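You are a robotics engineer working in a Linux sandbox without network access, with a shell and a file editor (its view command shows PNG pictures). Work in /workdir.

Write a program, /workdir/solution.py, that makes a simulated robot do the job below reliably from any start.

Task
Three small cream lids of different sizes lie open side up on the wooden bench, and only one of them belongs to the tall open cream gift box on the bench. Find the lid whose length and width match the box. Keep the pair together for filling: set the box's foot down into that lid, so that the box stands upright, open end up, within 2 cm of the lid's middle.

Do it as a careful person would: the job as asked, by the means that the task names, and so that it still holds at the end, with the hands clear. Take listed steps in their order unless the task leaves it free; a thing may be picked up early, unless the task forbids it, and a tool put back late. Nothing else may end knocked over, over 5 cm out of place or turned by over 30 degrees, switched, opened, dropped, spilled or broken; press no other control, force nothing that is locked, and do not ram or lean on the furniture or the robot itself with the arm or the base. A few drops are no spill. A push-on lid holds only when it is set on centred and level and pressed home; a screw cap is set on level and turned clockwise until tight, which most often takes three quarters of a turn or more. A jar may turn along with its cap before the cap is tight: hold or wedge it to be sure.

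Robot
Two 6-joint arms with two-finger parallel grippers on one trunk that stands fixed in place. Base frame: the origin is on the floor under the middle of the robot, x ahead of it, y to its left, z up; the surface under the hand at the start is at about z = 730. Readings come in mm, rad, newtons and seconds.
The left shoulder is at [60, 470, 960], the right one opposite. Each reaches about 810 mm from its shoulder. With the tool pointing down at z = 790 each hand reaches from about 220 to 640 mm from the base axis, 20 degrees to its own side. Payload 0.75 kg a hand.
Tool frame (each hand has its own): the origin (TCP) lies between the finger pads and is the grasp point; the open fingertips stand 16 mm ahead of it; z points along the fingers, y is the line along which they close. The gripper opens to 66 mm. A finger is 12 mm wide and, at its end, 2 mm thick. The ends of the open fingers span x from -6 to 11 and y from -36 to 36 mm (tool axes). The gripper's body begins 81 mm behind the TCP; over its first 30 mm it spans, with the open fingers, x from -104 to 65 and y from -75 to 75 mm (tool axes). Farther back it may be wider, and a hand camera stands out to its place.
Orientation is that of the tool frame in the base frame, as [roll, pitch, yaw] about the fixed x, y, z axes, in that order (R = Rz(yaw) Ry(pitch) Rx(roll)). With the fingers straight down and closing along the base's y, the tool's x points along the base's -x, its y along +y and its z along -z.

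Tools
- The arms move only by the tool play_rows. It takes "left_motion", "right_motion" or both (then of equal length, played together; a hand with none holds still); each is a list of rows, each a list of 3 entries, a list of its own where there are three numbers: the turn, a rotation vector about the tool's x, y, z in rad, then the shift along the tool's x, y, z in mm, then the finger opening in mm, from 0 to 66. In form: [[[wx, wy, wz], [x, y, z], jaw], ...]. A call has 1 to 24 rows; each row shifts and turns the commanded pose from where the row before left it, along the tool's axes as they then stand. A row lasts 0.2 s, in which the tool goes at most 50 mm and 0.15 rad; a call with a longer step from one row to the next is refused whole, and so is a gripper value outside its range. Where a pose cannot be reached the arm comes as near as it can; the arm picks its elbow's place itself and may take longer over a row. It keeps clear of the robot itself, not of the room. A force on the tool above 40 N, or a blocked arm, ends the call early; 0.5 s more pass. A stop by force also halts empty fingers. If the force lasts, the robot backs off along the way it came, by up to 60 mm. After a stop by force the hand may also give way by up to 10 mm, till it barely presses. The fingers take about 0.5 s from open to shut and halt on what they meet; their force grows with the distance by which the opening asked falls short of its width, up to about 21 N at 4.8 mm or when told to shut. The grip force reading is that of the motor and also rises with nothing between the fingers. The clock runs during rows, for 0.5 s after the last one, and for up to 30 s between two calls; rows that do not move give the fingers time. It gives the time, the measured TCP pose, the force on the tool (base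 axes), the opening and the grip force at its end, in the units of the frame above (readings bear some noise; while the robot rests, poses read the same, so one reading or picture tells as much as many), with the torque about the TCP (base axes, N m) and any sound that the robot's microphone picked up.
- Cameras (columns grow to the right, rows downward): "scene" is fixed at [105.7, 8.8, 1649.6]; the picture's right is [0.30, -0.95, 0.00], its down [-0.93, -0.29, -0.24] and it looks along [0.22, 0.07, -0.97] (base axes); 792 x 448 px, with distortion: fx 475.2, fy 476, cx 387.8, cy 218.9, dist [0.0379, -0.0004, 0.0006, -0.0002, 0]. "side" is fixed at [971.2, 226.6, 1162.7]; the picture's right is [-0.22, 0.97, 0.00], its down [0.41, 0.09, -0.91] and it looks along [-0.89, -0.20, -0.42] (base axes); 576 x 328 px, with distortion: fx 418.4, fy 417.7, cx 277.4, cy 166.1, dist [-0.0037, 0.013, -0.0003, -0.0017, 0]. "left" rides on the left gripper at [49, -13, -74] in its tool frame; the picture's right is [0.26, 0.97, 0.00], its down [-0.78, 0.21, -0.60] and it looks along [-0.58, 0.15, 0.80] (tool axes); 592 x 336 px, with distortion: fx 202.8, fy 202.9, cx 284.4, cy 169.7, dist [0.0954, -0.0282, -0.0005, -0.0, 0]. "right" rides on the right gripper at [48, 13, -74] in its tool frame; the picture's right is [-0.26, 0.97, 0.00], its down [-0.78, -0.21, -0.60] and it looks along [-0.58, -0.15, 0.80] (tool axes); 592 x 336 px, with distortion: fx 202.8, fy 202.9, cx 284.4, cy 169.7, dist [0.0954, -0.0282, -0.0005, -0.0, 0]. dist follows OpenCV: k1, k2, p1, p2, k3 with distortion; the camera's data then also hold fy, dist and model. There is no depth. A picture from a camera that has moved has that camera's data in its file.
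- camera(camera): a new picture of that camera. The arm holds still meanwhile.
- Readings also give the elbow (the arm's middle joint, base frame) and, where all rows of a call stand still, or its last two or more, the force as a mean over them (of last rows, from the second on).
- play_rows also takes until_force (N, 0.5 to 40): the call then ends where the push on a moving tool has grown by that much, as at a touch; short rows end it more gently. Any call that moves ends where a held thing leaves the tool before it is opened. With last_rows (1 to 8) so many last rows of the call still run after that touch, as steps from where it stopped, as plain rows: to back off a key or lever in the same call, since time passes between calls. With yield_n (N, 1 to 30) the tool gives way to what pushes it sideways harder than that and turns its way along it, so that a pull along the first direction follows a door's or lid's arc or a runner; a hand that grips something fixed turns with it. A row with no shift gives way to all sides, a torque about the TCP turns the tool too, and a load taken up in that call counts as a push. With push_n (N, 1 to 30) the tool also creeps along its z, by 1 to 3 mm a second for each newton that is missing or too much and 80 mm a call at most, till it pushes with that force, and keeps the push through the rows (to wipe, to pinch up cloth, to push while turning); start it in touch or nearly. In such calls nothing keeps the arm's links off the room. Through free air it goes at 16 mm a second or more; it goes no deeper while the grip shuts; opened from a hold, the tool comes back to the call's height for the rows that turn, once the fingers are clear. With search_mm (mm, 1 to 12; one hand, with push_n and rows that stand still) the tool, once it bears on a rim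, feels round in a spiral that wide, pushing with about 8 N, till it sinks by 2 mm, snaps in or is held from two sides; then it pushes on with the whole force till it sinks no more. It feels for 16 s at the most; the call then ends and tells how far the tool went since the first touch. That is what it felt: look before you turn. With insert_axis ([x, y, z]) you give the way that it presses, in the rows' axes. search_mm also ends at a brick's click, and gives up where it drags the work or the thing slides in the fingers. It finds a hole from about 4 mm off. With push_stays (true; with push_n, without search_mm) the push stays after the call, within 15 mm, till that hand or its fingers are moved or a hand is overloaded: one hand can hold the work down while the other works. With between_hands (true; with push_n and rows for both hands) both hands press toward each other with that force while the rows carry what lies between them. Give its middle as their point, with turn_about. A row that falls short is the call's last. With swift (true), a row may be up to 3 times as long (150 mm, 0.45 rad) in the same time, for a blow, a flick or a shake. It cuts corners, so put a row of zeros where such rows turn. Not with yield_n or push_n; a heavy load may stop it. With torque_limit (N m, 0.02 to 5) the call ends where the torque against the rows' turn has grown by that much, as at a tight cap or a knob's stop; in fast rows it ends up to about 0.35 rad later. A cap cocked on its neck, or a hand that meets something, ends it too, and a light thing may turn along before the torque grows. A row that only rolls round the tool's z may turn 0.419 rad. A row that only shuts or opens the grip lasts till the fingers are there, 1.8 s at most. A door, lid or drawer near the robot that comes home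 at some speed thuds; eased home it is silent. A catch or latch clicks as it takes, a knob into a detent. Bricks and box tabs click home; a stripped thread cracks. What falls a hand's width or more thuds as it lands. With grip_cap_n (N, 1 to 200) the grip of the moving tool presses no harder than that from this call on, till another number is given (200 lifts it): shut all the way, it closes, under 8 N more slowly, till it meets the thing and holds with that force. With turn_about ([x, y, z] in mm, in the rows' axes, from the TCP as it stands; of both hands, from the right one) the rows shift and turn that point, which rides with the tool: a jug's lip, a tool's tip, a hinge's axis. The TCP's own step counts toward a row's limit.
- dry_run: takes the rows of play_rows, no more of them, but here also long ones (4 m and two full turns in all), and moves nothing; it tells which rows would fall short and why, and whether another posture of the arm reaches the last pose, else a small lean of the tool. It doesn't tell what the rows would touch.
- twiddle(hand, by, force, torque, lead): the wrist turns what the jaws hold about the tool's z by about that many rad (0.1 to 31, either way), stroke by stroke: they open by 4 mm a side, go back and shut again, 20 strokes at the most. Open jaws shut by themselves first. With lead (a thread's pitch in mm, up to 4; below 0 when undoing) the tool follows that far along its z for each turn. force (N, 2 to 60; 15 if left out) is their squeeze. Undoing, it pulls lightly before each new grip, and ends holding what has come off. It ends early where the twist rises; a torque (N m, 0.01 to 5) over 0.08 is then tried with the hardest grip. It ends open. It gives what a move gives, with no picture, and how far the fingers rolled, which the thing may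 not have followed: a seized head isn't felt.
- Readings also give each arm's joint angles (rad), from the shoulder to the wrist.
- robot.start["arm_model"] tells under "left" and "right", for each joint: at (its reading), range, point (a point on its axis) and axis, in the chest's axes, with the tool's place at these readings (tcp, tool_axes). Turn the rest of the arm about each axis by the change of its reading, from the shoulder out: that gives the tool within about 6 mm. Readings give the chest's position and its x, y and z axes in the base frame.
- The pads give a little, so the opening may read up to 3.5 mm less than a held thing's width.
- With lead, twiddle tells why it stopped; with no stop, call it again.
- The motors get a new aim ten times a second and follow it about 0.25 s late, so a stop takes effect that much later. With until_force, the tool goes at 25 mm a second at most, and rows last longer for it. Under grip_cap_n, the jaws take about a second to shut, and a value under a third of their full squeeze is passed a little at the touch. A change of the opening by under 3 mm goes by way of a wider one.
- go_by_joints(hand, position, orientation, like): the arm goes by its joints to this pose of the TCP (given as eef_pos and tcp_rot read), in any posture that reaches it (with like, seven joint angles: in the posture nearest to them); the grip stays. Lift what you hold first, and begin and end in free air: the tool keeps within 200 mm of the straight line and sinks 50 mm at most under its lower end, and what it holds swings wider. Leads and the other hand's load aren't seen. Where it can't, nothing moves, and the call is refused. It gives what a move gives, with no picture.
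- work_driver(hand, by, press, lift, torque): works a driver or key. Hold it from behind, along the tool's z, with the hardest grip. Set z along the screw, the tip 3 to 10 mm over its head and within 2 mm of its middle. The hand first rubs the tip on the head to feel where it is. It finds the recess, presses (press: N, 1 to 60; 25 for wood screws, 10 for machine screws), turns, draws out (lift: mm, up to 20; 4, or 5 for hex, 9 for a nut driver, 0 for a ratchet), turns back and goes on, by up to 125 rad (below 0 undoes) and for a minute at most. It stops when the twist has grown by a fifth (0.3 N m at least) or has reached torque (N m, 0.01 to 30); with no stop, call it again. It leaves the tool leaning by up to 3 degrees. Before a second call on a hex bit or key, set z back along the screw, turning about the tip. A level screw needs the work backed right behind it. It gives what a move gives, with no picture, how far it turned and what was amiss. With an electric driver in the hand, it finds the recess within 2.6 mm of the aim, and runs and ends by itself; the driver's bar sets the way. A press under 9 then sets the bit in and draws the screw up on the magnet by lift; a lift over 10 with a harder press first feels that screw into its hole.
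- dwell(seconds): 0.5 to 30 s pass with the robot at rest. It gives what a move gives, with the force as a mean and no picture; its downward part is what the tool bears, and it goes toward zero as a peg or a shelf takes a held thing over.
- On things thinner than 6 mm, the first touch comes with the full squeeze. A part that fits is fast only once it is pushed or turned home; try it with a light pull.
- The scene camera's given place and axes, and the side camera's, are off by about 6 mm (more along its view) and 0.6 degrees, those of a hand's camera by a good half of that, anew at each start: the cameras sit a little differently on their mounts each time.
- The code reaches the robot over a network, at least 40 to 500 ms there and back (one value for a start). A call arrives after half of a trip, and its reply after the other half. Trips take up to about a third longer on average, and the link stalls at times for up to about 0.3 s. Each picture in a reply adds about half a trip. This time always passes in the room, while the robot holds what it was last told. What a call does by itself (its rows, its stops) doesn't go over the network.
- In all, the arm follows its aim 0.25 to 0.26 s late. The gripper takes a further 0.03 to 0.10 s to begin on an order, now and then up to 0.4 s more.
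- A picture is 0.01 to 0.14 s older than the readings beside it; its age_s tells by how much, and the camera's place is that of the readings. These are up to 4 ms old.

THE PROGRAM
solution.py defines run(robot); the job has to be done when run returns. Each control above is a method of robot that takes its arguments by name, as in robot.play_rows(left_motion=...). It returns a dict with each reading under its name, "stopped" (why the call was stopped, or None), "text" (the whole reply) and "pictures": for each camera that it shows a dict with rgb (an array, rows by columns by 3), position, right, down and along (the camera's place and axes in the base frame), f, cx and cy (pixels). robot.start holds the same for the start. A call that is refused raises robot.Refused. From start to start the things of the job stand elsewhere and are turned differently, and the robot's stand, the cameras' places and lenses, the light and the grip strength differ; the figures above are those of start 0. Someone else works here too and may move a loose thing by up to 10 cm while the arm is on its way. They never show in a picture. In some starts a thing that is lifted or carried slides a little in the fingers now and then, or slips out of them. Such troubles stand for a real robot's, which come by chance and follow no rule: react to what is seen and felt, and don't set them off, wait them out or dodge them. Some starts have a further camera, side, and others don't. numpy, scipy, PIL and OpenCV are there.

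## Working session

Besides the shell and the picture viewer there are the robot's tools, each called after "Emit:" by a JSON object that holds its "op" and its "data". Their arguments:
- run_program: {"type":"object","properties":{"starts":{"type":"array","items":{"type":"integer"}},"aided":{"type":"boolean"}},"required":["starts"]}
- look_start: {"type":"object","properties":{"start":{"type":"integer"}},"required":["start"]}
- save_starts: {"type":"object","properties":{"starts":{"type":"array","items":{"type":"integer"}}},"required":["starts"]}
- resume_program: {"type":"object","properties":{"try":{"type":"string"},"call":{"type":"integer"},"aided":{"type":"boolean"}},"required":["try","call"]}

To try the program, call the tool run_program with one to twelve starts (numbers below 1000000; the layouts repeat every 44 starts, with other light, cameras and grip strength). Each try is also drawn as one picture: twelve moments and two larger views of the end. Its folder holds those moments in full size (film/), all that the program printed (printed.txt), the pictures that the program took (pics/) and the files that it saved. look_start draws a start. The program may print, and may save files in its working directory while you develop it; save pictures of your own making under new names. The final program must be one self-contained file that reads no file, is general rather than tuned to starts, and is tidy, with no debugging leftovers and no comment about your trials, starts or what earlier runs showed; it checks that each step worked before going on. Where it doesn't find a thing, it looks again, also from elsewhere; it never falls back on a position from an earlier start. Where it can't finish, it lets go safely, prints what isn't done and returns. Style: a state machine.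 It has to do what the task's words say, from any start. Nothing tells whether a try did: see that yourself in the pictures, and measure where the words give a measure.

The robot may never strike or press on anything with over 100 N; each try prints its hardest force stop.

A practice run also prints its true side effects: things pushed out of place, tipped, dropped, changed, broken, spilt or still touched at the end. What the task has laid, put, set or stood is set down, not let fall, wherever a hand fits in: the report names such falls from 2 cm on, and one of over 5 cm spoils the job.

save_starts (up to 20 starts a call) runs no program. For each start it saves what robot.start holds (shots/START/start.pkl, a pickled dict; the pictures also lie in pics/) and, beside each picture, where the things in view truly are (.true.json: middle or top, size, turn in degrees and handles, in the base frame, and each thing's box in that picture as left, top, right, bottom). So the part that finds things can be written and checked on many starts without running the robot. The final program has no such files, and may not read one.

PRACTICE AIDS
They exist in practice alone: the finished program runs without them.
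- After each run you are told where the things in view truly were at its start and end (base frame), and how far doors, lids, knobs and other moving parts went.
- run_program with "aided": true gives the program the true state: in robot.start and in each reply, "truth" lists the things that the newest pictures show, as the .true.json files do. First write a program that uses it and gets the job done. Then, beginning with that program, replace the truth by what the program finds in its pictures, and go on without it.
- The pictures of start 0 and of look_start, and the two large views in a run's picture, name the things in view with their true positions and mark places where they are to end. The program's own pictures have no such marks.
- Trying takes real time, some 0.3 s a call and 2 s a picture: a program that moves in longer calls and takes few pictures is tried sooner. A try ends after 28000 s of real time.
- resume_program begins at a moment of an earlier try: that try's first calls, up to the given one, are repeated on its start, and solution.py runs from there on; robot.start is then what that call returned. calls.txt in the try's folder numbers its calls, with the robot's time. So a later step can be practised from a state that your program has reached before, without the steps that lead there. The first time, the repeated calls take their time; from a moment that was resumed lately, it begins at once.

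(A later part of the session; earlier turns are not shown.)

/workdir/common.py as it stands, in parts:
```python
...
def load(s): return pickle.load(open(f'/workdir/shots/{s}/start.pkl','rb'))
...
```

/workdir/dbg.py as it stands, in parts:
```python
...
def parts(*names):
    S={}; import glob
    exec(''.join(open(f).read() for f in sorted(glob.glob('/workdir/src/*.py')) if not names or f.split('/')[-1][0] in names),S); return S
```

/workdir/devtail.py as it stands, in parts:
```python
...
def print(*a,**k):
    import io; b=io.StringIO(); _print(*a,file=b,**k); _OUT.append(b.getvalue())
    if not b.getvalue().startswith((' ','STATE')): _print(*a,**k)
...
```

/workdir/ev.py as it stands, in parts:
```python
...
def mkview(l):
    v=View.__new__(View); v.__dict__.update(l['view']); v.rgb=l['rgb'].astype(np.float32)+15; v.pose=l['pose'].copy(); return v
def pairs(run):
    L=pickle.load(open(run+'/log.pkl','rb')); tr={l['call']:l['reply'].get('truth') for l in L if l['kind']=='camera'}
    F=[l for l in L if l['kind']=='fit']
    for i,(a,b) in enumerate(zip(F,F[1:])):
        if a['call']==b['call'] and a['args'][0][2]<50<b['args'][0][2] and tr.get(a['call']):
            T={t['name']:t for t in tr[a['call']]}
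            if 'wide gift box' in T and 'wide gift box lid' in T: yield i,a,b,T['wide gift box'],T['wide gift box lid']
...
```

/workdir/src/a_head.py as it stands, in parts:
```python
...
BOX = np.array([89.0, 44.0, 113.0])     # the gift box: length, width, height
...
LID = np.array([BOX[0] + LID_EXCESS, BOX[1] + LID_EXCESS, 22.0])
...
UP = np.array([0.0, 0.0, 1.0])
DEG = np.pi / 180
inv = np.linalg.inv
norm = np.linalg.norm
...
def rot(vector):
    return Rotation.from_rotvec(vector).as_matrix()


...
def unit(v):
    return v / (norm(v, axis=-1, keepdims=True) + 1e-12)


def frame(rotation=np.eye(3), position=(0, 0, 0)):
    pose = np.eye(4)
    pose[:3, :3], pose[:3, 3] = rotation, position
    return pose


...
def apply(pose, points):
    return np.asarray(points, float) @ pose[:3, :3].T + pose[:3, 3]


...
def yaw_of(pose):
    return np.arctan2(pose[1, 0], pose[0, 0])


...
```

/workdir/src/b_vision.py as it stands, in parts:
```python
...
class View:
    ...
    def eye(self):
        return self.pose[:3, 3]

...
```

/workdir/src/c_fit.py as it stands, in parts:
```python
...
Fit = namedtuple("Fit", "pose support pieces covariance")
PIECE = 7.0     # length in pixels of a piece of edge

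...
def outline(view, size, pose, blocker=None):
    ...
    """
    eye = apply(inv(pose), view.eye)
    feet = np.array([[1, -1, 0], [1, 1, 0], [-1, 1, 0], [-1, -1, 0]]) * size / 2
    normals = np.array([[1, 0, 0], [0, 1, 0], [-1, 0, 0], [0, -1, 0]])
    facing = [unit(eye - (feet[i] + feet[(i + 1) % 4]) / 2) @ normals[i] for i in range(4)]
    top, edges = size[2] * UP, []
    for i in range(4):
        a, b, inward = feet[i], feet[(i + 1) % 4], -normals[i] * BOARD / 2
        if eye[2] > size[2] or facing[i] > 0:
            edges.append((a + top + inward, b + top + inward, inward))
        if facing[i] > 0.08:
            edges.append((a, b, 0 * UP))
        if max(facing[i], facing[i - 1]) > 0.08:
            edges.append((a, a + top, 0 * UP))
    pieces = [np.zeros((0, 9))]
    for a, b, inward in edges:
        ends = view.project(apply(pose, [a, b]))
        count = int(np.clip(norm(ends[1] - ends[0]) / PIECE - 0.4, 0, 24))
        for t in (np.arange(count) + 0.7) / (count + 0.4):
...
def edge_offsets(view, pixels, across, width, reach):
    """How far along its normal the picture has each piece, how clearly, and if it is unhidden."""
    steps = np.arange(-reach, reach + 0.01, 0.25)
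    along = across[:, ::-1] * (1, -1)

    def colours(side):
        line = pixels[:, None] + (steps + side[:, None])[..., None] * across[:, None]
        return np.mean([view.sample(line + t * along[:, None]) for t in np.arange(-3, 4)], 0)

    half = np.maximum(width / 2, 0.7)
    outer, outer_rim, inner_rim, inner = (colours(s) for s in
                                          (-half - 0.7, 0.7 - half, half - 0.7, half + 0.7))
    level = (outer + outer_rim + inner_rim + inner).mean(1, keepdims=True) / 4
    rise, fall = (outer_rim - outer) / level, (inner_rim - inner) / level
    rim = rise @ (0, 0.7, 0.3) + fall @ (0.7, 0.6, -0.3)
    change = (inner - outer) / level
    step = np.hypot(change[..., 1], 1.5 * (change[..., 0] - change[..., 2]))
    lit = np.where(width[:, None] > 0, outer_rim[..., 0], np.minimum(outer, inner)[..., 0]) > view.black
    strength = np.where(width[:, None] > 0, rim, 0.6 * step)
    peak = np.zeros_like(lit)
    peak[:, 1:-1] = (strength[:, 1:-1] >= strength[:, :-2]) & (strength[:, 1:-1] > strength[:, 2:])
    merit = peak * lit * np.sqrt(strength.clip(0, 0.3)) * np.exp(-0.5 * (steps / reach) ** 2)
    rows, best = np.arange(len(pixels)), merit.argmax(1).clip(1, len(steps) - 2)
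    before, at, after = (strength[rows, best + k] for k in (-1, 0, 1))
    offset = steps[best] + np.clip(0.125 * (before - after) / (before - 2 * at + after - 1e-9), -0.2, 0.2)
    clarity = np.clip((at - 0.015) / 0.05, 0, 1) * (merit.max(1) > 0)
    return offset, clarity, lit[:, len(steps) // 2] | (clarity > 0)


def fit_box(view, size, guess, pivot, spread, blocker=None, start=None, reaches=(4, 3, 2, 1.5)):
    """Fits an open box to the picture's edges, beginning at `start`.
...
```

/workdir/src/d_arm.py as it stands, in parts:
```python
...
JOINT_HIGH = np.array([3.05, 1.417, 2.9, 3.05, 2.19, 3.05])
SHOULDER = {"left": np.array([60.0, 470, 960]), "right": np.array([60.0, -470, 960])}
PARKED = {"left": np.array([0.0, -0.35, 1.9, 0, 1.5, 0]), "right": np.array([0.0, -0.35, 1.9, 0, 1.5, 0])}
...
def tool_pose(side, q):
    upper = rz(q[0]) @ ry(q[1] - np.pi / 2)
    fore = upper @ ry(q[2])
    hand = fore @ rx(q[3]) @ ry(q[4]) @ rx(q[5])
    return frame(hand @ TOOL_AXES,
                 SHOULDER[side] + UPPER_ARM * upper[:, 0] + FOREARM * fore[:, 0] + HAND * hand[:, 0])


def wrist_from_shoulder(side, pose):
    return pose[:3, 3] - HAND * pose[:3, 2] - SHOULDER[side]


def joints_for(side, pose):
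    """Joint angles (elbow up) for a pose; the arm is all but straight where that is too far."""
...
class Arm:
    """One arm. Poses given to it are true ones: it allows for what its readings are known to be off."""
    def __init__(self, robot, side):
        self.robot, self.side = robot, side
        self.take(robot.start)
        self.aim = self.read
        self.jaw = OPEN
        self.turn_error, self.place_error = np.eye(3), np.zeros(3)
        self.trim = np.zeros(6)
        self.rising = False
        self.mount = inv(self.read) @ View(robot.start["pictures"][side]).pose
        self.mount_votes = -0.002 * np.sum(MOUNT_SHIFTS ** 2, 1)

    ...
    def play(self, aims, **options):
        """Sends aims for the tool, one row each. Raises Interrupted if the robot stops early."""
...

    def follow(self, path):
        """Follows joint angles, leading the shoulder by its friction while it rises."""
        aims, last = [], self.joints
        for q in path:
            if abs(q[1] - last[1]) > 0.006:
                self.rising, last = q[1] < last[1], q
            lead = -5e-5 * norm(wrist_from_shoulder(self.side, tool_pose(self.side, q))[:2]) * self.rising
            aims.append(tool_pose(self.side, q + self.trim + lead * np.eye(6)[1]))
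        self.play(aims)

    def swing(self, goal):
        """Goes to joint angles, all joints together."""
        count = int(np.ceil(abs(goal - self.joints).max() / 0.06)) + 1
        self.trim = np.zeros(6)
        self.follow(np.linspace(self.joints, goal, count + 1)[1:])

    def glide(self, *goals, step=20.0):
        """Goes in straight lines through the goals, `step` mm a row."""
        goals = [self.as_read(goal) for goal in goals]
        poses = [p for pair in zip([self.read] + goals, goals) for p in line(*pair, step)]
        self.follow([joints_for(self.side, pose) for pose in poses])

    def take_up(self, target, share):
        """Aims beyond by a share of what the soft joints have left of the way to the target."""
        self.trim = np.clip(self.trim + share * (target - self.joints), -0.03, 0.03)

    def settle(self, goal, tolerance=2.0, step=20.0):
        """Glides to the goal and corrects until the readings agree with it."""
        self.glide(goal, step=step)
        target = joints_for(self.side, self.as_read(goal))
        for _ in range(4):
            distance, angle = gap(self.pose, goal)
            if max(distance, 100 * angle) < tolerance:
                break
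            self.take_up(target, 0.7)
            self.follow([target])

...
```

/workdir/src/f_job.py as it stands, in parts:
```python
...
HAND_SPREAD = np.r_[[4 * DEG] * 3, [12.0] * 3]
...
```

View /workdir/v/a.png

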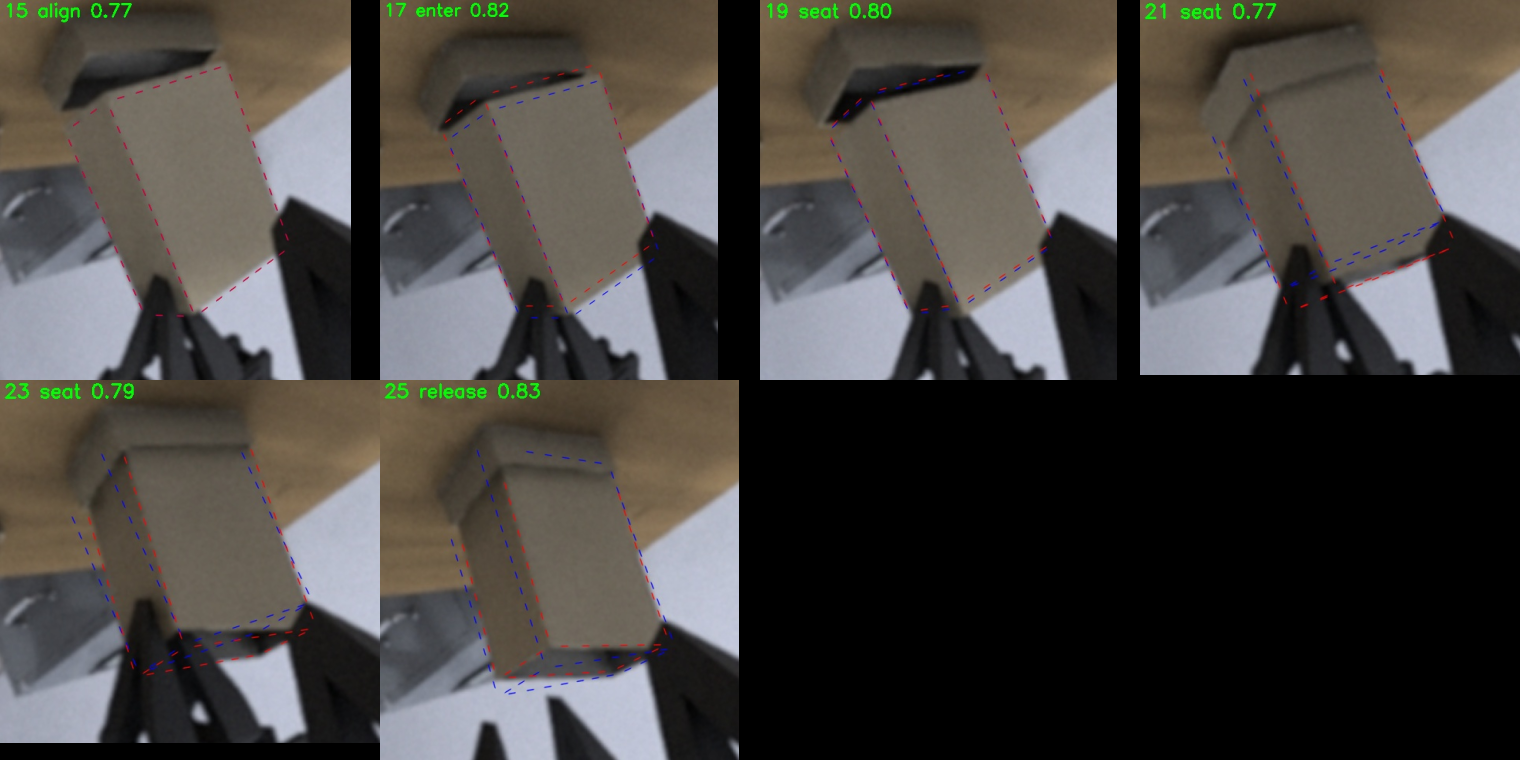

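```bash
cd /workdir; cat > jl.py <<'E'
import pickle, dbg, sys, glob, numpy as np
S=dbg.parts('a','b','c','d'); globals().update(S)
np.set_printoptions(precision=0,suppress=True,linewidth=200)
run=glob.glob(f'runs/{sys.argv[1]}*')[0]; side=sys.argv[2]; lo,hi=map(int,sys.argv[3:5])
L=pickle.load(open(f'{run}/log.pkl','rb'))
st=pickle.load(open(f'shots/{run.split("start")[1]}/start.pkl','rb')) if L[0]['kind']!='start' else L[0]['reply']
rd=lambda r: frame(Rotation.from_euler('xyz',r[side+'_tcp_rot']).as_matrix(),r[side+'_eef_pos'])
aim=rd(st); qa0=joints_for(side,aim); qr0=qa0
for l in L:
    if l['kind']=='play_rows' and side+'_motion' in l['args']:
        for w,s,j in l['args'][side+'_motion']: aim=aim@frame(rot(w),s)
        qa=joints_for(side,aim); qr=joints_for(side,rd(l['reply']))
        if lo<=l['call']<=hi: print(l['call'],l['state'][:6],len(l['args'][side+'_motion']),'daim',1000*(qa-qa0),'dread',1000*(qr-qr0),'read-aim',1000*(qr-qa))
        qa0,qr0=qa,qr
E
python3 jl.py 008_start5 right 28 52; python3 jl.py 008_start0 right 26 44
```

```text
28 carry 1 daim [-1.  9. -4. -3.  5. -2.] dread [ -1.  10. -14.   1.  12.  -2.] read-aim [ 5. -6.  3. -2. -0.  6.]
34 align 7 daim [ -94. -151.  259.  459. -164. -384.] dread [ -93. -110.  249.  452. -163. -382.] read-aim [ 5. 34. -7. -8.  1.  7.]
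35 align 4 daim [  0.  54.  21.  39. -36. -53.] dread [ -3.  13.  16.  39. -25. -51.] read-aim [  3.  -7. -12.  -8.  12.   9.]
36 align 1 daim [  1.   2.  17.  -0. -12.  -3.] dread [  0.   1.  17.   5. -15.  -9.] read-aim [  2.  -8. -12.  -4.   9.   3.]
37 align 1 daim [ 1.  2.  5. -3. -2.  3.] dread [ 0.  0.  8. -2. -5.  4.] read-aim [  1. -10.  -9.  -3.   6.   4.]
39 align 3 daim [ -2.  16.  -6.   3. -12.  -3.] dread [-2. 18. -1.  4. -8. -6.] read-aim [ 1. -8. -4. -1. 10.  1.]
41 align 2 daim [ 5.  7. -7. -8. -9.  9.] dread [-0.  9. -4. -8. -5.  7.] read-aim [-3. -6. -1. -1. 14. -1.]
43 align 2 daim [  2.   2. -10.  -7.   6.   5.] dread [ 3.  1. -4. -3. -4.  5.] read-aim [-2. -7.  5.  3.  4. -0.]
45 enter 5 daim [  4.  11.  19.  28. -33. -27.] dread [  3.  11.  -2.  15. -26. -13.] read-aim [ -3.  -7. -15.  -9.  12.  14.]
47 seat 10 daim [   4.    7.  -65. -181.   58.  172.] dread [   3.    8.  -49. -166.   54.  153.] read-aim [-4. -5.  0.  6.  8. -5.]
49 seat 24 daim [  83.   69. -111. -297.   46.  229.] dread [  86.   66. -116. -298.   41.  225.] read-aim [-1. -8. -4.  5.  3. -9.]
50 seat 3 daim [ 10.  14. -22. -37.  15.  31.] dread [ 12.  15. -29. -44.  21.  39.] read-aim [  1.  -7. -11.  -2.  10.  -0.]
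52 seat 12 daim [ 27.  72. -85. -37.  53.  48.] dread [ 30.  69. -87. -43.  53.  46.] read-aim [  3. -10. -14.  -7.  10.  -3.]
29 align 8 daim [-119. -117.  151.  436. -121. -281.] dread [-118.  -69.  129.  424. -110. -274.] read-aim [  3.  40. -15.  -5.   8.   5.]
30 align 3 daim [ -0.  24.  24.  19. -44. -26.] dread [ -1.   0.  25.  20. -39. -19.] read-aim [  2.  17. -14.  -4.  13.  12.]
31 align 1 daim [ -1.   1.  21.   5. -17. -12.] dread [ -1.  -1.  30.  13. -25. -22.] read-aim [ 2. 15. -6.  4.  4.  2.]
33 align 4 daim [ -8.  60. -38.  30.  31. -50.] dread [ -6.  37. -27.  21.  26. -45.] read-aim [ 3. -8.  5. -4. -1.  7.]
35 align 3 daim [ -3.   3.   4.  25. -14. -15.] dread [ -6.   5.   1.  31.  -3. -23.] read-aim [ 0. -6.  2.  2. 11. -0.]
37 align 3 daim [  0.   6. -15.  -0.   6.   5.] dread [ -0.   6. -15.  -0.   2.   8.] read-aim [-0. -5.  2.  2.  6.  3.]
39 enter 5 daim [  1.   8.  23.  14. -33. -22.] dread [ -0.   9.   3.   6. -23. -12.] read-aim [ -1.  -4. -17.  -6.  17.  12.]
41 seat 11 daim [   3.    8.  -42. -114.   87.   74.] dread [  1.   6. -22. -99.  76.  62.] read-aim [-3. -7.  3.  9.  5.  0.]
43 seat 24 daim [  37.   18.   -6. -157.    6.    7.] dread [  34.   20.  -11. -159.   10.    5.] read-aim [-6. -5. -2.  7.  8. -2.]
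44 seat 7 daim [ 22.  12. -13. -75.   2.  46.] dread [ 24.   6. -12. -72.   0.  42.] read-aim [ -4. -11.  -1.   9.   6.  -6.]
```

```bash
cd /workdir; cat > lag.py <<'E'
import pickle, dbg, sys, glob, numpy as np
S=dbg.parts('a','b','c','d'); globals().update(S)
np.set_printoptions(precision=1,suppress=True,linewidth=200)
rows=[]
for run in sorted(sum([glob.glob(f'runs/{a}*') for a in sys.argv[1:]],[])):
  L=pickle.load(open(f'{run}/log.pkl','rb'))
  st=pickle.load(open(f'shots/{run.split("start")[1]}/start.pkl','rb')) if L[0]['kind']!='start' else L[0]['reply']
  for side in SHOULDER:
    rd=lambda r: frame(Rotation.from_euler('xyz',r[side+'_tcp_rot']).as_matrix(),r[side+'_eef_pos'])
    aim=rd(st); qr0=joints_for(side,aim); R=[]
    for l in L:
      if l['kind']=='play_rows' and side+'_motion' in l['args']:
        Q=[joints_for(side,aim)]
        for w,s,j in l['args'][side+'_motion']: aim=aim@frame(rot(w),s); Q.append(joints_for(side,aim))
        qr=joints_for(side,rd(l['reply'])); d=Q[-1]-Q[max(-3,-len(Q))]
        if l['state'] in('approach','pick','carry','align','enter'):
          for j in range(6):
            if abs(qr[j]-qr0[j])>0.012 and d[j]*(qr[j]-qr0[j])>0 and abs(d[j])>0.004: R.append((j,np.sign(d[j]),1000*(qr[j]-Q[-1][j]),norm(wrist_from_shoulder(side,aim)[:2]),qr[1]))
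        qr0=qr
    if len(R)>12:
      R=np.array(R); rows.append(R)
      print(run[5:],side,' | '.join('%5.1f %5.1f'%tuple(np.mean(R[(R[:,0]==j)&(R[:,1]==s),2]) if np.any((R[:,0]==j)&(R[:,1]==s)) else np.nan for s in (1,-1)) for j in range(6)))
R=np.concatenate(rows)
for j in range(6): print(j,[(s,R[(R[:,0]==j)&(R[:,1]==s),2].mean().round(1),R[(R[:,0]==j)&(R[:,1]==s),2].std().round(1)) for s in (1,-1)])
print(R[(R[:,0]==1)&(R[:,1]==-1)][:,2:].T)
E
python3 lag.py 005 006 007 008 | sed 's/np.float64//g'
```

```text
005_start1 left   0.4  -0.0 |  -9.7  37.0 |  -5.6   5.1 |   6.3   3.2 |   5.2   9.5 |  -3.2  -1.6
006_start1 left   nan  -1.1 |  -9.7   nan |   nan   4.9 |   7.4   nan |   nan  10.0 |   nan  -5.9
006_start5 right   3.0   4.6 |  -8.9   nan |  -6.0   7.0 | -13.8  -9.1 |   nan   6.9 |   3.1   4.6
007_start1 left  -1.7   0.3 |  -9.5  34.9 | -18.1   9.8 |   4.5   7.6 |  -2.8  11.3 |  -4.4  -0.7
008_start0 right  -2.8   2.3 | -11.4  36.7 | -11.8   8.3 |  -3.5   2.7 |  -2.9   7.8 |  -5.5   6.1
008_start16 right  -0.8   1.1 |  -6.7  41.4 | -14.1   7.5 |  -3.7   5.5 |  -1.6   7.9 |  -4.7   3.5
008_start5 right   3.1   5.2 |  -8.6  35.9 |  -9.1   7.5 | -11.5 -10.0 |  -4.5   8.9 |   7.8   8.5
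008_start6 right  -0.8   6.4 | -11.4  33.6 |  -5.0  11.1 |  -6.9  12.6 |   0.3   7.4 |  -7.3   9.0
0 [(1, (-0.8), (2.6)), (-1, (1.8), (2.5))]
1 [(1, (-9.6), (3.8)), (-1, (36.6), (3.3))]
2 [(1, (-11.6), (5.2)), (-1, (7.9), (5.9))]
3 [(1, (-3.5), (7.9)), (-1, (6.0), (8.8))]
4 [(1, (-1.4), (3.9)), (-1, (8.8), (3.8))]
5 [(1, (-4.8), (6.5)), (-1, (4.3), (5.8))]
[[ 38.5  36.9  35.7  33.9  35.8  33.   40.3  41.9  41.   37.   36.9  33.8  29.2  37.9]
 [508.1 506.2 537.9 510.5 511.6 544.5 554.2 573.2 553.4 535.  534.1 482.6 432.9 503.6]
 [  0.9   0.8   1.    0.9   0.9   1.    1.1   1.2   1.1   1.    0.9   0.8   0.6   0.9]]
```

```bash
cd /workdir; python3 - <<'E'
p='src/c_fit.py'; s=open(p).read()
s=s.replace("""        if eye[2] > size[2] or facing[i] > 0:
            edges.append((a + top + inward, b + top + inward, inward))
""","""        if eye[2] > size[2]:
            edges.append((a + top + inward, b + top + inward, inward))
        elif facing[i] > 0:
            edges.append((a + top, b + top, 0 * UP))
""")
s=s.replace("""    clarity = np.clip((at - 0.015)""","""    # Blur shifts the brightest line of a rim away from a dark inside.
    offset -= KAPPA * (width > 0) * change[rows, best, 1].clip(-1, 0.5)
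    clarity = np.clip((at - 0.015)""")
s=s.replace("PIECE = 7.0 ","KAPPA = 0.0\nPIECE = 7.0 ")
open(p,'w').write(s)
E
cat > ev2.py <<'E'
from ev import *
import ev
def one(a,b,tb,tl):
    v=mkview(b); lid=b['args'][4][0]; box=b['fit'][0]
    f=fit_box(v,LID,lid,v.eye,HAND_SPREAD,(box,BOX))
    c=lid@inv(f.pose); v.pose=c@v.pose
    g=fit_box(v,BOX,c@box,apply(box,(0,0,93)),HAND_SPREAD,(lid,LID))
    e=apply(g.pose,(0,0,56.5))-apply(lid,(0,0,11))-(np.array(tb['centre'])+(0,0,0.3)-tl['centre'])
    s=unit(apply(lid,(0,0,40))-v.eye)
    dy=((yaw_of(g.pose)-yaw_of(lid))/DEG-(tb['yaw']-tl['yaw'])+90)%180-90
    return e@s,norm(e-s*(e@s)),dy,f.support,g.support
P={run:[p for p in pairs(run) if p[3]['foot_top_z'][0]>754 and p[0]<14] for run in sorted(sum([glob.glob(f'runs/{a}*') for a in sys.argv[1:]],[]))}
for k in (0,0.4,0.7,1.0):
    S['KAPPA']=k; print('kappa',k)
    for run in P:
        R=np.array([one(*p[1:]) for p in P[run]]); print('  ',run[5:],'along',R[:,0],'lat',R[:,1],'dyaw',R[:,2],'sup',R[:,3:].mean(0)*100)
E
python3 ev2.py 007 008
```

```text
kappa 0
   007_start1 along [2.  0.9 1.2] lat [1.9 1.8 2.1] dyaw [2.2 1.5 2.3] sup [93.5 70.1]
   008_start0 along [3.3 5.1 3. ] lat [0.3 0.6 2.1] dyaw [-0.8 -1.1 -0.6] sup [90.5 81.2]
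   008_start16 along [3.5 2.8 8.2] lat [0.7 1.2 3.2] dyaw [-1.5 -1.   0.8] sup [82.5 94.6]
   008_start5 along [4.9 5.  3.7 1.3] lat [0.8 0.7 0.7 1.6] dyaw [ 0.1  0.2  0.  -0.1] sup [75.8 88.9]
   008_start6 along [-0.4 -2.6 -2.2] lat [0.6 0.4 0.6] dyaw [-0.6 -0.3  0.1] sup [95.5 83.6]
kappa 0.4
   007_start1 along [1.8 0.4 0.8] lat [2.  1.9 2.2] dyaw [2.2 1.5 2.3] sup [92.8 70.1]
   008_start0 along [2.4 4.5 2.6] lat [0.5 0.5 2. ] dyaw [-0.8 -1.1 -0.6] sup [91.8 81.2]
   008_start16 along [2.7 1.7 7.3] lat [0.7 0.8 3.1] dyaw [-1.7 -1.3  0.8] sup [82.9 95. ]
   008_start5 along [5.1 3.9 3.3 4.1] lat [0.5 0.7 0.7 0.9] dyaw [0.3 0.3 0.3 0.2] sup [78.2 88.9]
   008_start6 along [-0.2 -2.7 -2.2] lat [0.6 0.5 0.6] dyaw [-0.6 -0.3  0.1] sup [95.9 84.5]
kappa 0.7
   007_start1 along [1.7 0.2 0.6] lat [2.  2.1 2.3] dyaw [2.2 1.6 2.3] sup [94.3 70.4]
   008_start0 along [1.8 4.  2.6] lat [0.5 0.4 1.8] dyaw [-0.8 -1.  -0.7] sup [90.9 81.2]
   008_start16 along [2.  0.8 6.7] lat [0.7 0.5 3.1] dyaw [-1.7 -1.5  0.8] sup [82.8 95. ]
   008_start5 along [4.9 3.  2.1 4.1] lat [0.4 0.8 1.1 0.9] dyaw [0.4 0.4 0.5 0.3] sup [79.4 88.9]
   008_start6 along [ 0.  -2.9 -2.2] lat [0.6 0.7 0.7] dyaw [-0.5 -0.4  0.1] sup [94.7 84.4]
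kappa 1.0
   007_start1 along [ 1.5 -0.1  0.1] lat [2.2 2.2 2.5] dyaw [2.2 1.6 2.3] sup [93.1 70.8]
   008_start0 along [1.2 3.3 2.5] lat [0.5 0.3 1.7] dyaw [-0.8 -1.  -0.7] sup [89.9 81.2]
   008_start16 along [1.5 0.1 6. ] lat [0.7 0.2 3.3] dyaw [-1.9 -1.6  0.9] sup [82.9 95. ]
   008_start5 along [4.5 2.5 0.9 2.7] lat [0.5 0.8 1.2 1. ] dyaw [0.5 0.4 0.8 0.1] sup [80.5 88.9]
   008_start6 along [ 0.2 -3.2 -2.3] lat [0.6 0.8 0.8] dyaw [-0.5 -0.4 -0. ] sup [93.3 84.5]
```

```bash
cd /workdir; python3 - <<'E'
p='src/c_fit.py'; s=open(p).read()
s=s.replace("""    # Blur shifts the brightest line of a rim away from a dark inside.
    offset -= KAPPA * (width > 0) * change[rows, best, 1].clip(-1, 0.5)
""","").replace("KAPPA = 0.0\n","")
open(p,'w').write(s)

p='src/d_arm.py'; s=open(p).read()
old=s[s.index("    def follow(self, path):"):s.index("    def swing(self")]
new='''    def follow(self, path):
        """Follows joint angles, aiming each joint ahead by what its friction holds it back."""
        aims, last = [], self.joints
        for q in path:
            moves = abs(q - last) > 0.004
            self.growing, last = np.where(moves, q > last, self.growing), np.where(moves, q, last)
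            shrinking = LEAD_SHRINKING.copy()
            shrinking[1] *= norm(wrist_from_shoulder(self.side, tool_pose(self.side, q))[:2]) / 540
            aims.append(tool_pose(self.side, q + self.trim + np.where(self.growing, LEAD_GROWING, shrinking)))
        self.play(aims)

'''
s=s.replace(old,new).replace("        self.rising = False\n","        self.growing = np.ones(6, bool)\n")
s=s.replace("SHOULDER = {","""# How far a joint's aim has to lead it while its angle grows or shrinks, with the arm stretched out.
LEAD_GROWING = np.array([1, 9, 10, 2, 1, 2]) / 1000
LEAD_SHRINKING = np.array([-1, -35, -6, -2, -8, -2]) / 1000
SHOULDER = {""")
s=s.replace("self.take_up(target, 0.7)","self.take_up(target, 0.5)")
open(p,'w').write(s)
E
cat src/[a-e]*.py > solution.py; cat >> solution.py <<'E'
def run(robot):
    np.set_printoptions(precision=1,suppress=True,linewidth=200)
    a=Arm(robot,'right'); a.swing(PARKED['right'])
    goal=frame(tool_pose('right',PARKED['right'])[:3,:3],(420,-330,790)); a.glide(goal)
    print('read',a.read[:3,3],'aim',a.aim[:3,3])
    print(robot.dry_run(right_motion=[[[0,0,0],[0,0,0],66]]))
    print(robot.dry_run(right_motion=[[[0,0,0],[0,0,-2000],66]]))
    r=robot.play_rows(right_motion=[[[0,0,0],[0,0,4],66]]*24,until_force=12); print(r['stopped'],r['right_eef_pos'],r['right_contact_force'])
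    r=robot.play_rows(right_motion=[[[0,0,0],[0,0,0],66]]*2); print(r['stopped'],r['right_eef_pos'],r['right_contact_force'])
    r=robot.play_rows(right_motion=[[[0,0,0],[0,0,-10],66]]*8); print(r['stopped'],r['right_eef_pos'])
    r=robot.play_rows(right_motion=[[[0,0,0],[0,0,10],66]]*3); print(r['stopped'],r['right_eef_pos'])
    for i in range(2):
        r=robot.go_by_joints(hand='right',position=r['right_eef_pos'],orientation=r['right_tcp_rot']); print('gbj',r['stopped'],r['right_eef_pos'],r['clock'])
    r=robot.play_rows(right_motion=[[[0,0,0],[0,0,-10],66]]*6); print(r['stopped'],r['right_eef_pos'])
    r=robot.play_rows(right_motion=[[[0,0,0],[0,0,10],66]]*6); print(r['stopped'],r['right_eef_pos'])
E
```

```text
(no output)
```

Emit:
{"op": "run_program", "data": {"starts": [1], "aided": true}}

```text
start 1: the program crashed; ended at 9 s after 4 calls; force stops 0; side effects: none; picture: runs/009_start1/film.png
truly, at the start (base frame, mm): wide gift box middle [356.0, -25.0, 786.0], turned -45.0 degrees; wide gift box lid middle [478.0, 10.0, 741.0], turned 106.0 degrees; slim gift box lid middle [355.0, 129.0, 741.0], turned -45.0 degrees; front left blank near short wall middle [374.0, 242.0, 731.0], turned to 0.0 degrees (shut 0.0, open 90.0); front right blank near short wall middle [488.0, 127.0, 731.0], turned to 0.0 degrees (shut 0.0, open 90.0); front left blank right long wall middle [462.0, 250.0, 731.0], turned to 0.0 degrees (shut 0.0, open 90.0); front right blank left long wall middle [498.0, 215.0, 731.0], turned to 0.0 degrees (shut 0.0, open 90.0); box blank middle [417.0, 290.0, 731.0], turned -42.0 degrees; box blank middle [537.0, 170.0, 731.0], turned -49.0 degrees; front left blank left long wall middle [373.0,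 330.0, 731.0], turned to 0.0 degrees (shut 0.0, open 90.0); front right blank right long wall middle [577.0, 124.0, 731.0], turned to 0.0 degrees (shut 0.0, open 90.0); front left blank far short wall middle [461.0, 338.0, 731.0], turned to 0.0 degrees (shut 0.0, open 90.0); front right blank far short wall middle [587.0, 212.0, 731.0], turned to 0.0 degrees (shut 0.0, open 90.0); maroon gift box lid middle [468.0, -168.0, 736.0], turned -45.0 degrees; rear right blank near short wall middle [624.0, 261.0, 731.0], turned to 0.0 degrees (shut 0.0, open 90.0); batch card middle [269.0, 396.0, 731.0], turned -45.0 degrees
truly, at the end (base frame, mm): wide gift box middle [356.0, -25.0, 786.0], turned -45.0 degrees; wide gift box lid middle [478.0, 10.0, 741.0], turned 106.0 degrees; maroon gift box lid middle [468.0, -168.0, 736.0], turned -45.0 degrees; slim gift box lid middle [355.0, 129.0, 741.0], turned -45.0 degrees; front left blank near short wall middle [374.0, 242.0, 731.0], turned to 0.0 degrees (shut 0.0, open 90.0); front right blank near short wall middle [488.0, 127.0, 731.0], turned to 0.0 degrees (shut 0.0, open 90.0); front left blank right long wall middle [462.0, 250.0, 731.0], turned to 0.0 degrees (shut 0.0, open 90.0); front right blank left long wall middle [498.0, 215.0, 731.0], turned to 0.0 degrees (shut 0.0, open 90.0); box blank middle [417.0, 290.0, 731.0], turned -42.0 degrees; box blank middle [537.0, 170.0, 731.0], turned -49.0 degrees; front left blank left long wall middle [373.0, 330.0, 731.0], turned to 0.0 degrees (shut 0.0, open 90.0); front right blank right long wall middle [577.0, 124.0, 731.0], turned to 0.0 degrees (shut 0.0, open 90.0); front left blank far short wall middle [461.0, 338.0, 731.0], turned to 0.0 degrees (shut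 0.0, open 90.0); front right blank far short wall middle [587.0, 212.0, 731.0], turned to 0.0 degrees (shut 0.0, open 90.0); rear right blank near short wall middle [624.0, 261.0, 731.0], turned to 0.0 degrees (shut 0.0, open 90.0); batch card middle [269.0, 396.0, 731.0], turned -45.0 degrees
truly, parts that move: front left blank near short wall turns from 0 (shut) to 90 (open) degrees: 0 at the start, 0 to 0 on the way, 0 at the end; front right blank near short wall turns from 0 (shut) to 90 (open) degrees: 0 at the start, 0 to 0 on the way, 0 at the end; front left blank right long wall turns from 0 (shut) to 90 (open) degrees: 0 at the start, 0 to 0 on the way, 0 at the end; front right blank left long wall turns from 0 (shut) to 90 (open) degrees: 0 at the start, 0 to 0 on the way, 0 at the end; front left blank left long wall turns from 0 (shut) to 90 (open) degrees: 0 at the start, 0 to 0 on the way, 0 at the end; front right blank right long wall turns from 0 (shut) to 90 (open) degrees: 0 at the start, 0 to 0 on the way, 0 at the end; front left blank far short wall turns from 0 (shut) to 90 (open) degrees: 0 at the start, 0 to 0 on the way, 0 at the end; front right blank far short wall turns from 0 (shut) to 90 (open) degrees: 0 at the start, 0 to 0 on the way, 0 at the end
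[0.0, 90.0]}, {'name': 'front right blank left long wall', 'centre': [498.0, 215.0, 731.0], 'handles': [[495.0, 219.0, 731.0]], 'moves': 'turns', 'axis': [0.75, 0.66, 0.0], 'pivot': [503.0, 209.0, 732.0], 'now': 0.0, 'shut_open': [0.0, 90.0]}, {'name': 'box blank', 'centre': [417.0, 290.0, 731.0], 'size': [104.0, 114.0, 2.0], 'yaw': -42.0, 'tilt': 0, 'foot_top_z': [730.0, 732.0]}, {'name': 'box blank', 'centre': [537.0, 170.0, 731.0], 'size': [104.0, 114.0, 2.0], 'yaw': -49.0, 'tilt': 0, 'foot_top_z': [730.0, 732.0]}, {'name': 'front left blank left long wall', 'centre': [373.0, 330.0, 731.0], 'handles': [[369.0, 333.0, 731.0]], 'moves': 'turns', 'axis': [0.67, 0.74, 0.0], 'pivot': [379.0, 325.0, 732.0], 'now': 0.0, 'shut_open': [0.0, 90.0]}, {'name': 'front right blank right long wall', 'centre': [577.0, 124.0, 731.0], 'handles': [[580.0, 121.0, 731.0]], 'moves': 'turns', 'axis': [-0.75, -0.66, 0.0], 'pivot': [572.0, 130.0, 732.0], 'now': 0.0, 'shut_open': [0.0, 90.0]}, {'name': 'front left blank far short wall', 'centre': [461.0, 338.0, 731.0], 'handles': [[464.0, 342.0, 731.0]], 'moves': 'turns', 'axis': [0.74, -0.67, 0.0], 'pivot': [455.0, 332.0, 732.0], 'now': 0.0, 'shut_open': [0.0, 90.0]}, {'name': 'front right blank far short wall', 'centre': [587.0, 212.0, 731.0], 'handles': [[590.0, 216.0, 731.0]], 'moves': 'turns', 'axis': [0.66, -0.75, 0.0], 'pivot': [580.0, 207.0, 732.0], 'now': 0.0, 'shut_open': [0.0, 90.0]}, {'name': 'rear right blank near short wall', 'centre': [624.0, 261.0, 731.0], 'handles': [[621.0, 257.0, 731.0]], 'moves': 'turns', 'axis': [-0.78, 0.63, 0.0], 'pivot': [629.0, 267.0, 732.0], 'now': 0.0, 'shut_open': [0.0, 90.0]}, {'name': 'batch card', 'centre': [269.0, 396.0, 731.0], 'size': [127.0, 76.0, 2.0], 'yaw': -45.0, 'tilt': 0, 'foot_top_z':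 [729.0, 733.0]}], 'pictures': {}}
Traceback (most recent call last):
  File "solution.py", line 742, in run
    print(robot.dry_run(right_motion=[[[0,0,0],[0,0,-2000],66]]))
          ~~~~~~~~~~~~~^^^^^^^^^^^^^^^^^^^^^^^^^^^^^^^^^^^^^^^^^
Refused: -2000 is not a number from -1500 to 1500
```

```bash
cd /workdir; head -c 900 runs/009_start1/printed.txt; sed -i '/print(robot.dry_run(right_motion=\[\[\[0,0,0\],\[0,0,0\],66\]\]))/d; s/    print(robot.dry_run(right_motion=\[\[\[0,0,0\],\[0,0,-2000\],66\]\]))/    print(robot.dry_run(right_motion=[[[0,0,0],[0,0,-1400],66]])["text"][:400])/' solution.py; tail -12 solution.py | cut -c1-120
```

```text
read [ 419.9 -328.1  790.2] aim [ 422.3 -328.8  788. ]
{'stopped': None, 'text': 'every row is in reach', 'every row is in reach': '', 'truth': [{'name': 'wide gift box', 'centre': [356.0, -25.0, 786.0], 'size': [89.0, 44.0, 113.0], 'yaw': -45.0, 'tilt': 0, 'foot_top_z': [730.0, 843.0]}, {'name': 'wide gift box lid', 'centre': [478.0, 10.0, 741.0], 'size': [95.0, 50.0, 22.0], 'yaw': 106.0, 'tilt': 0, 'foot_top_z': [730.0, 752.0]}, {'name': 'maroon gift box lid', 'centre': [468.0, -168.0, 736.0], 'size': [131.0, 31.0, 12.0], 'yaw': -45.0, 'tilt': 0, 'foot_top_z': [730.0, 742.0]}, {'name': 'slim gift box lid', 'centre': [355.0, 129.0, 741.0], 'size': [42.0, 50.0, 22.0], 'yaw': -45.0, 'tilt': 0, 'foot_top_z': [730.0, 752.0]}, {'name': 'front left blank near short wall', 'centre': [374.0, 242.0, 731.0], 'handles': [[370.0, 238.0, 731.0]], 'moves': 'turns', 'axis': [-0.74, 0.67, 0.0], 'pivot'    a=Arm(robot,'right'); a.swing(PARKED['right'])
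    goal=frame(tool_pose('right',PARKED['right'])[:3,:3],(420,-330,790)); a.glide(goal)
    print('read',a.read[:3,3],'aim',a.aim[:3,3])
    print(robot.dry_run(right_motion=[[[0,0,0],[0,0,-1400],66]])["text"][:400])
    r=robot.play_rows(right_motion=[[[0,0,0],[0,0,4],66]]*24,until_force=12); print(r['stopped'],r['right_eef_pos'],r['r
    r=robot.play_rows(right_motion=[[[0,0,0],[0,0,0],66]]*2); print(r['stopped'],r['right_eef_pos'],r['right_contact_for
    r=robot.play_rows(right_motion=[[[0,0,0],[0,0,-10],66]]*8); print(r['stopped'],r['right_eef_pos'])
    r=robot.play_rows(right_motion=[[[0,0,0],[0,0,10],66]]*3); print(r['stopped'],r['right_eef_pos'])
    for i in range(2):
        r=robot.go_by_joints(hand='right',position=r['right_eef_pos'],orientation=r['right_tcp_rot']); print('gbj',r['st
    r=robot.play_rows(right_motion=[[[0,0,0],[0,0,-10],66]]*6); print(r['stopped'],r['right_eef_pos'])
    r=robot.play_rows(right_motion=[[[0,0,0],[0,0,10],66]]*6); print(r['stopped'],r['right_eef_pos'])
```

Emit:
{"op": "resume_program", "data": {"try": "009_start1", "call": 0, "aided": true}}

```text
refused: call: 1 to 3 in that try
```

Emit:
{"op": "run_program", "data": {"starts": [16], "aided": true}}

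```text
start 16: the program ran to its end; ended at 24 s after 11 calls; force stops 0; side effects: none; picture: runs/010_start16/film.png
truly, at the start (base frame, mm): wide gift box middle [349.0, -30.0, 786.0], turned -45.0 degrees; wide gift box lid middle [629.0, -52.0, 741.0], turned -179.0 degrees; maroon gift box lid middle [504.0, -133.0, 736.0], turned -45.0 degrees; slim gift box lid middle [391.0, 164.0, 741.0], turned -45.0 degrees; front left blank near short wall middle [409.0, 277.0, 731.0], turned to 0.0 degrees (shut 0.0, open 90.0); front right blank near short wall middle [524.0, 162.0, 731.0], turned to 0.0 degrees (shut 0.0, open 90.0); front left blank right long wall middle [497.0, 285.0, 731.0], turned to 0.0 degrees (shut 0.0, open 90.0); box blank middle [453.0, 325.0, 731.0], turned -42.0 degrees
truly, at the end (base frame, mm): wide gift box middle [349.0, -30.0, 786.0], turned -45.0 degrees; wide gift box lid middle [629.0, -52.0, 741.0], turned -179.0 degrees; maroon gift box lid middle [504.0, -133.0, 736.0], turned -45.0 degrees; slim gift box lid middle [391.0, 164.0, 741.0], turned -45.0 degrees; front left blank near short wall middle [409.0, 277.0, 731.0], turned to 0.0 degrees (shut 0.0, open 90.0); front right blank near short wall middle [524.0, 162.0, 731.0], turned to 0.0 degrees (shut 0.0, open 90.0); front left blank right long wall middle [497.0, 285.0, 731.0], turned to 0.0 degrees (shut 0.0, open 90.0); box blank middle [453.0, 325.0, 731.0], turned -42.0 degrees
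truly, parts that move: front left blank near short wall turns from 0 (shut) to 90 (open) degrees: 0 at the start, 0 to 0 on the way, 0 at the end; front right blank near short wall turns from 0 (shut) to 90 (open) degrees: 0 at the start, 0 to 0 on the way, 0 at the end; front left blank right long wall turns from 0 (shut) to 90 (open) degrees: 0 at the start, 0 to 0 on the way, 0 at the end
read [ 419.2 -330.3  790.5] aim [ 422.3 -328.8  788. ]
right hand would fall short: row 1 (row 1: joint 5 at its end (1 is at the shoulder); short by 939.0 mm and 0.0 rad; no clear posture reaches the last pose from here)
None [429.8, -326.3, 696.4] [-11.0, -3.6, 7.2]
None [430.3, -326.2, 696.3] [-10.6, -2.5, 7.4]
None [423.7, -326.8, 764.5]
None [425.6, -325.9, 746.8]
gbj None [425.2, -326.1, 745.3] 19.1
gbj None [424.6, -326.3, 744.2] 20.0
None [415.5, -329.2, 791.3]
None [418.8, -328.4, 742.4]
```

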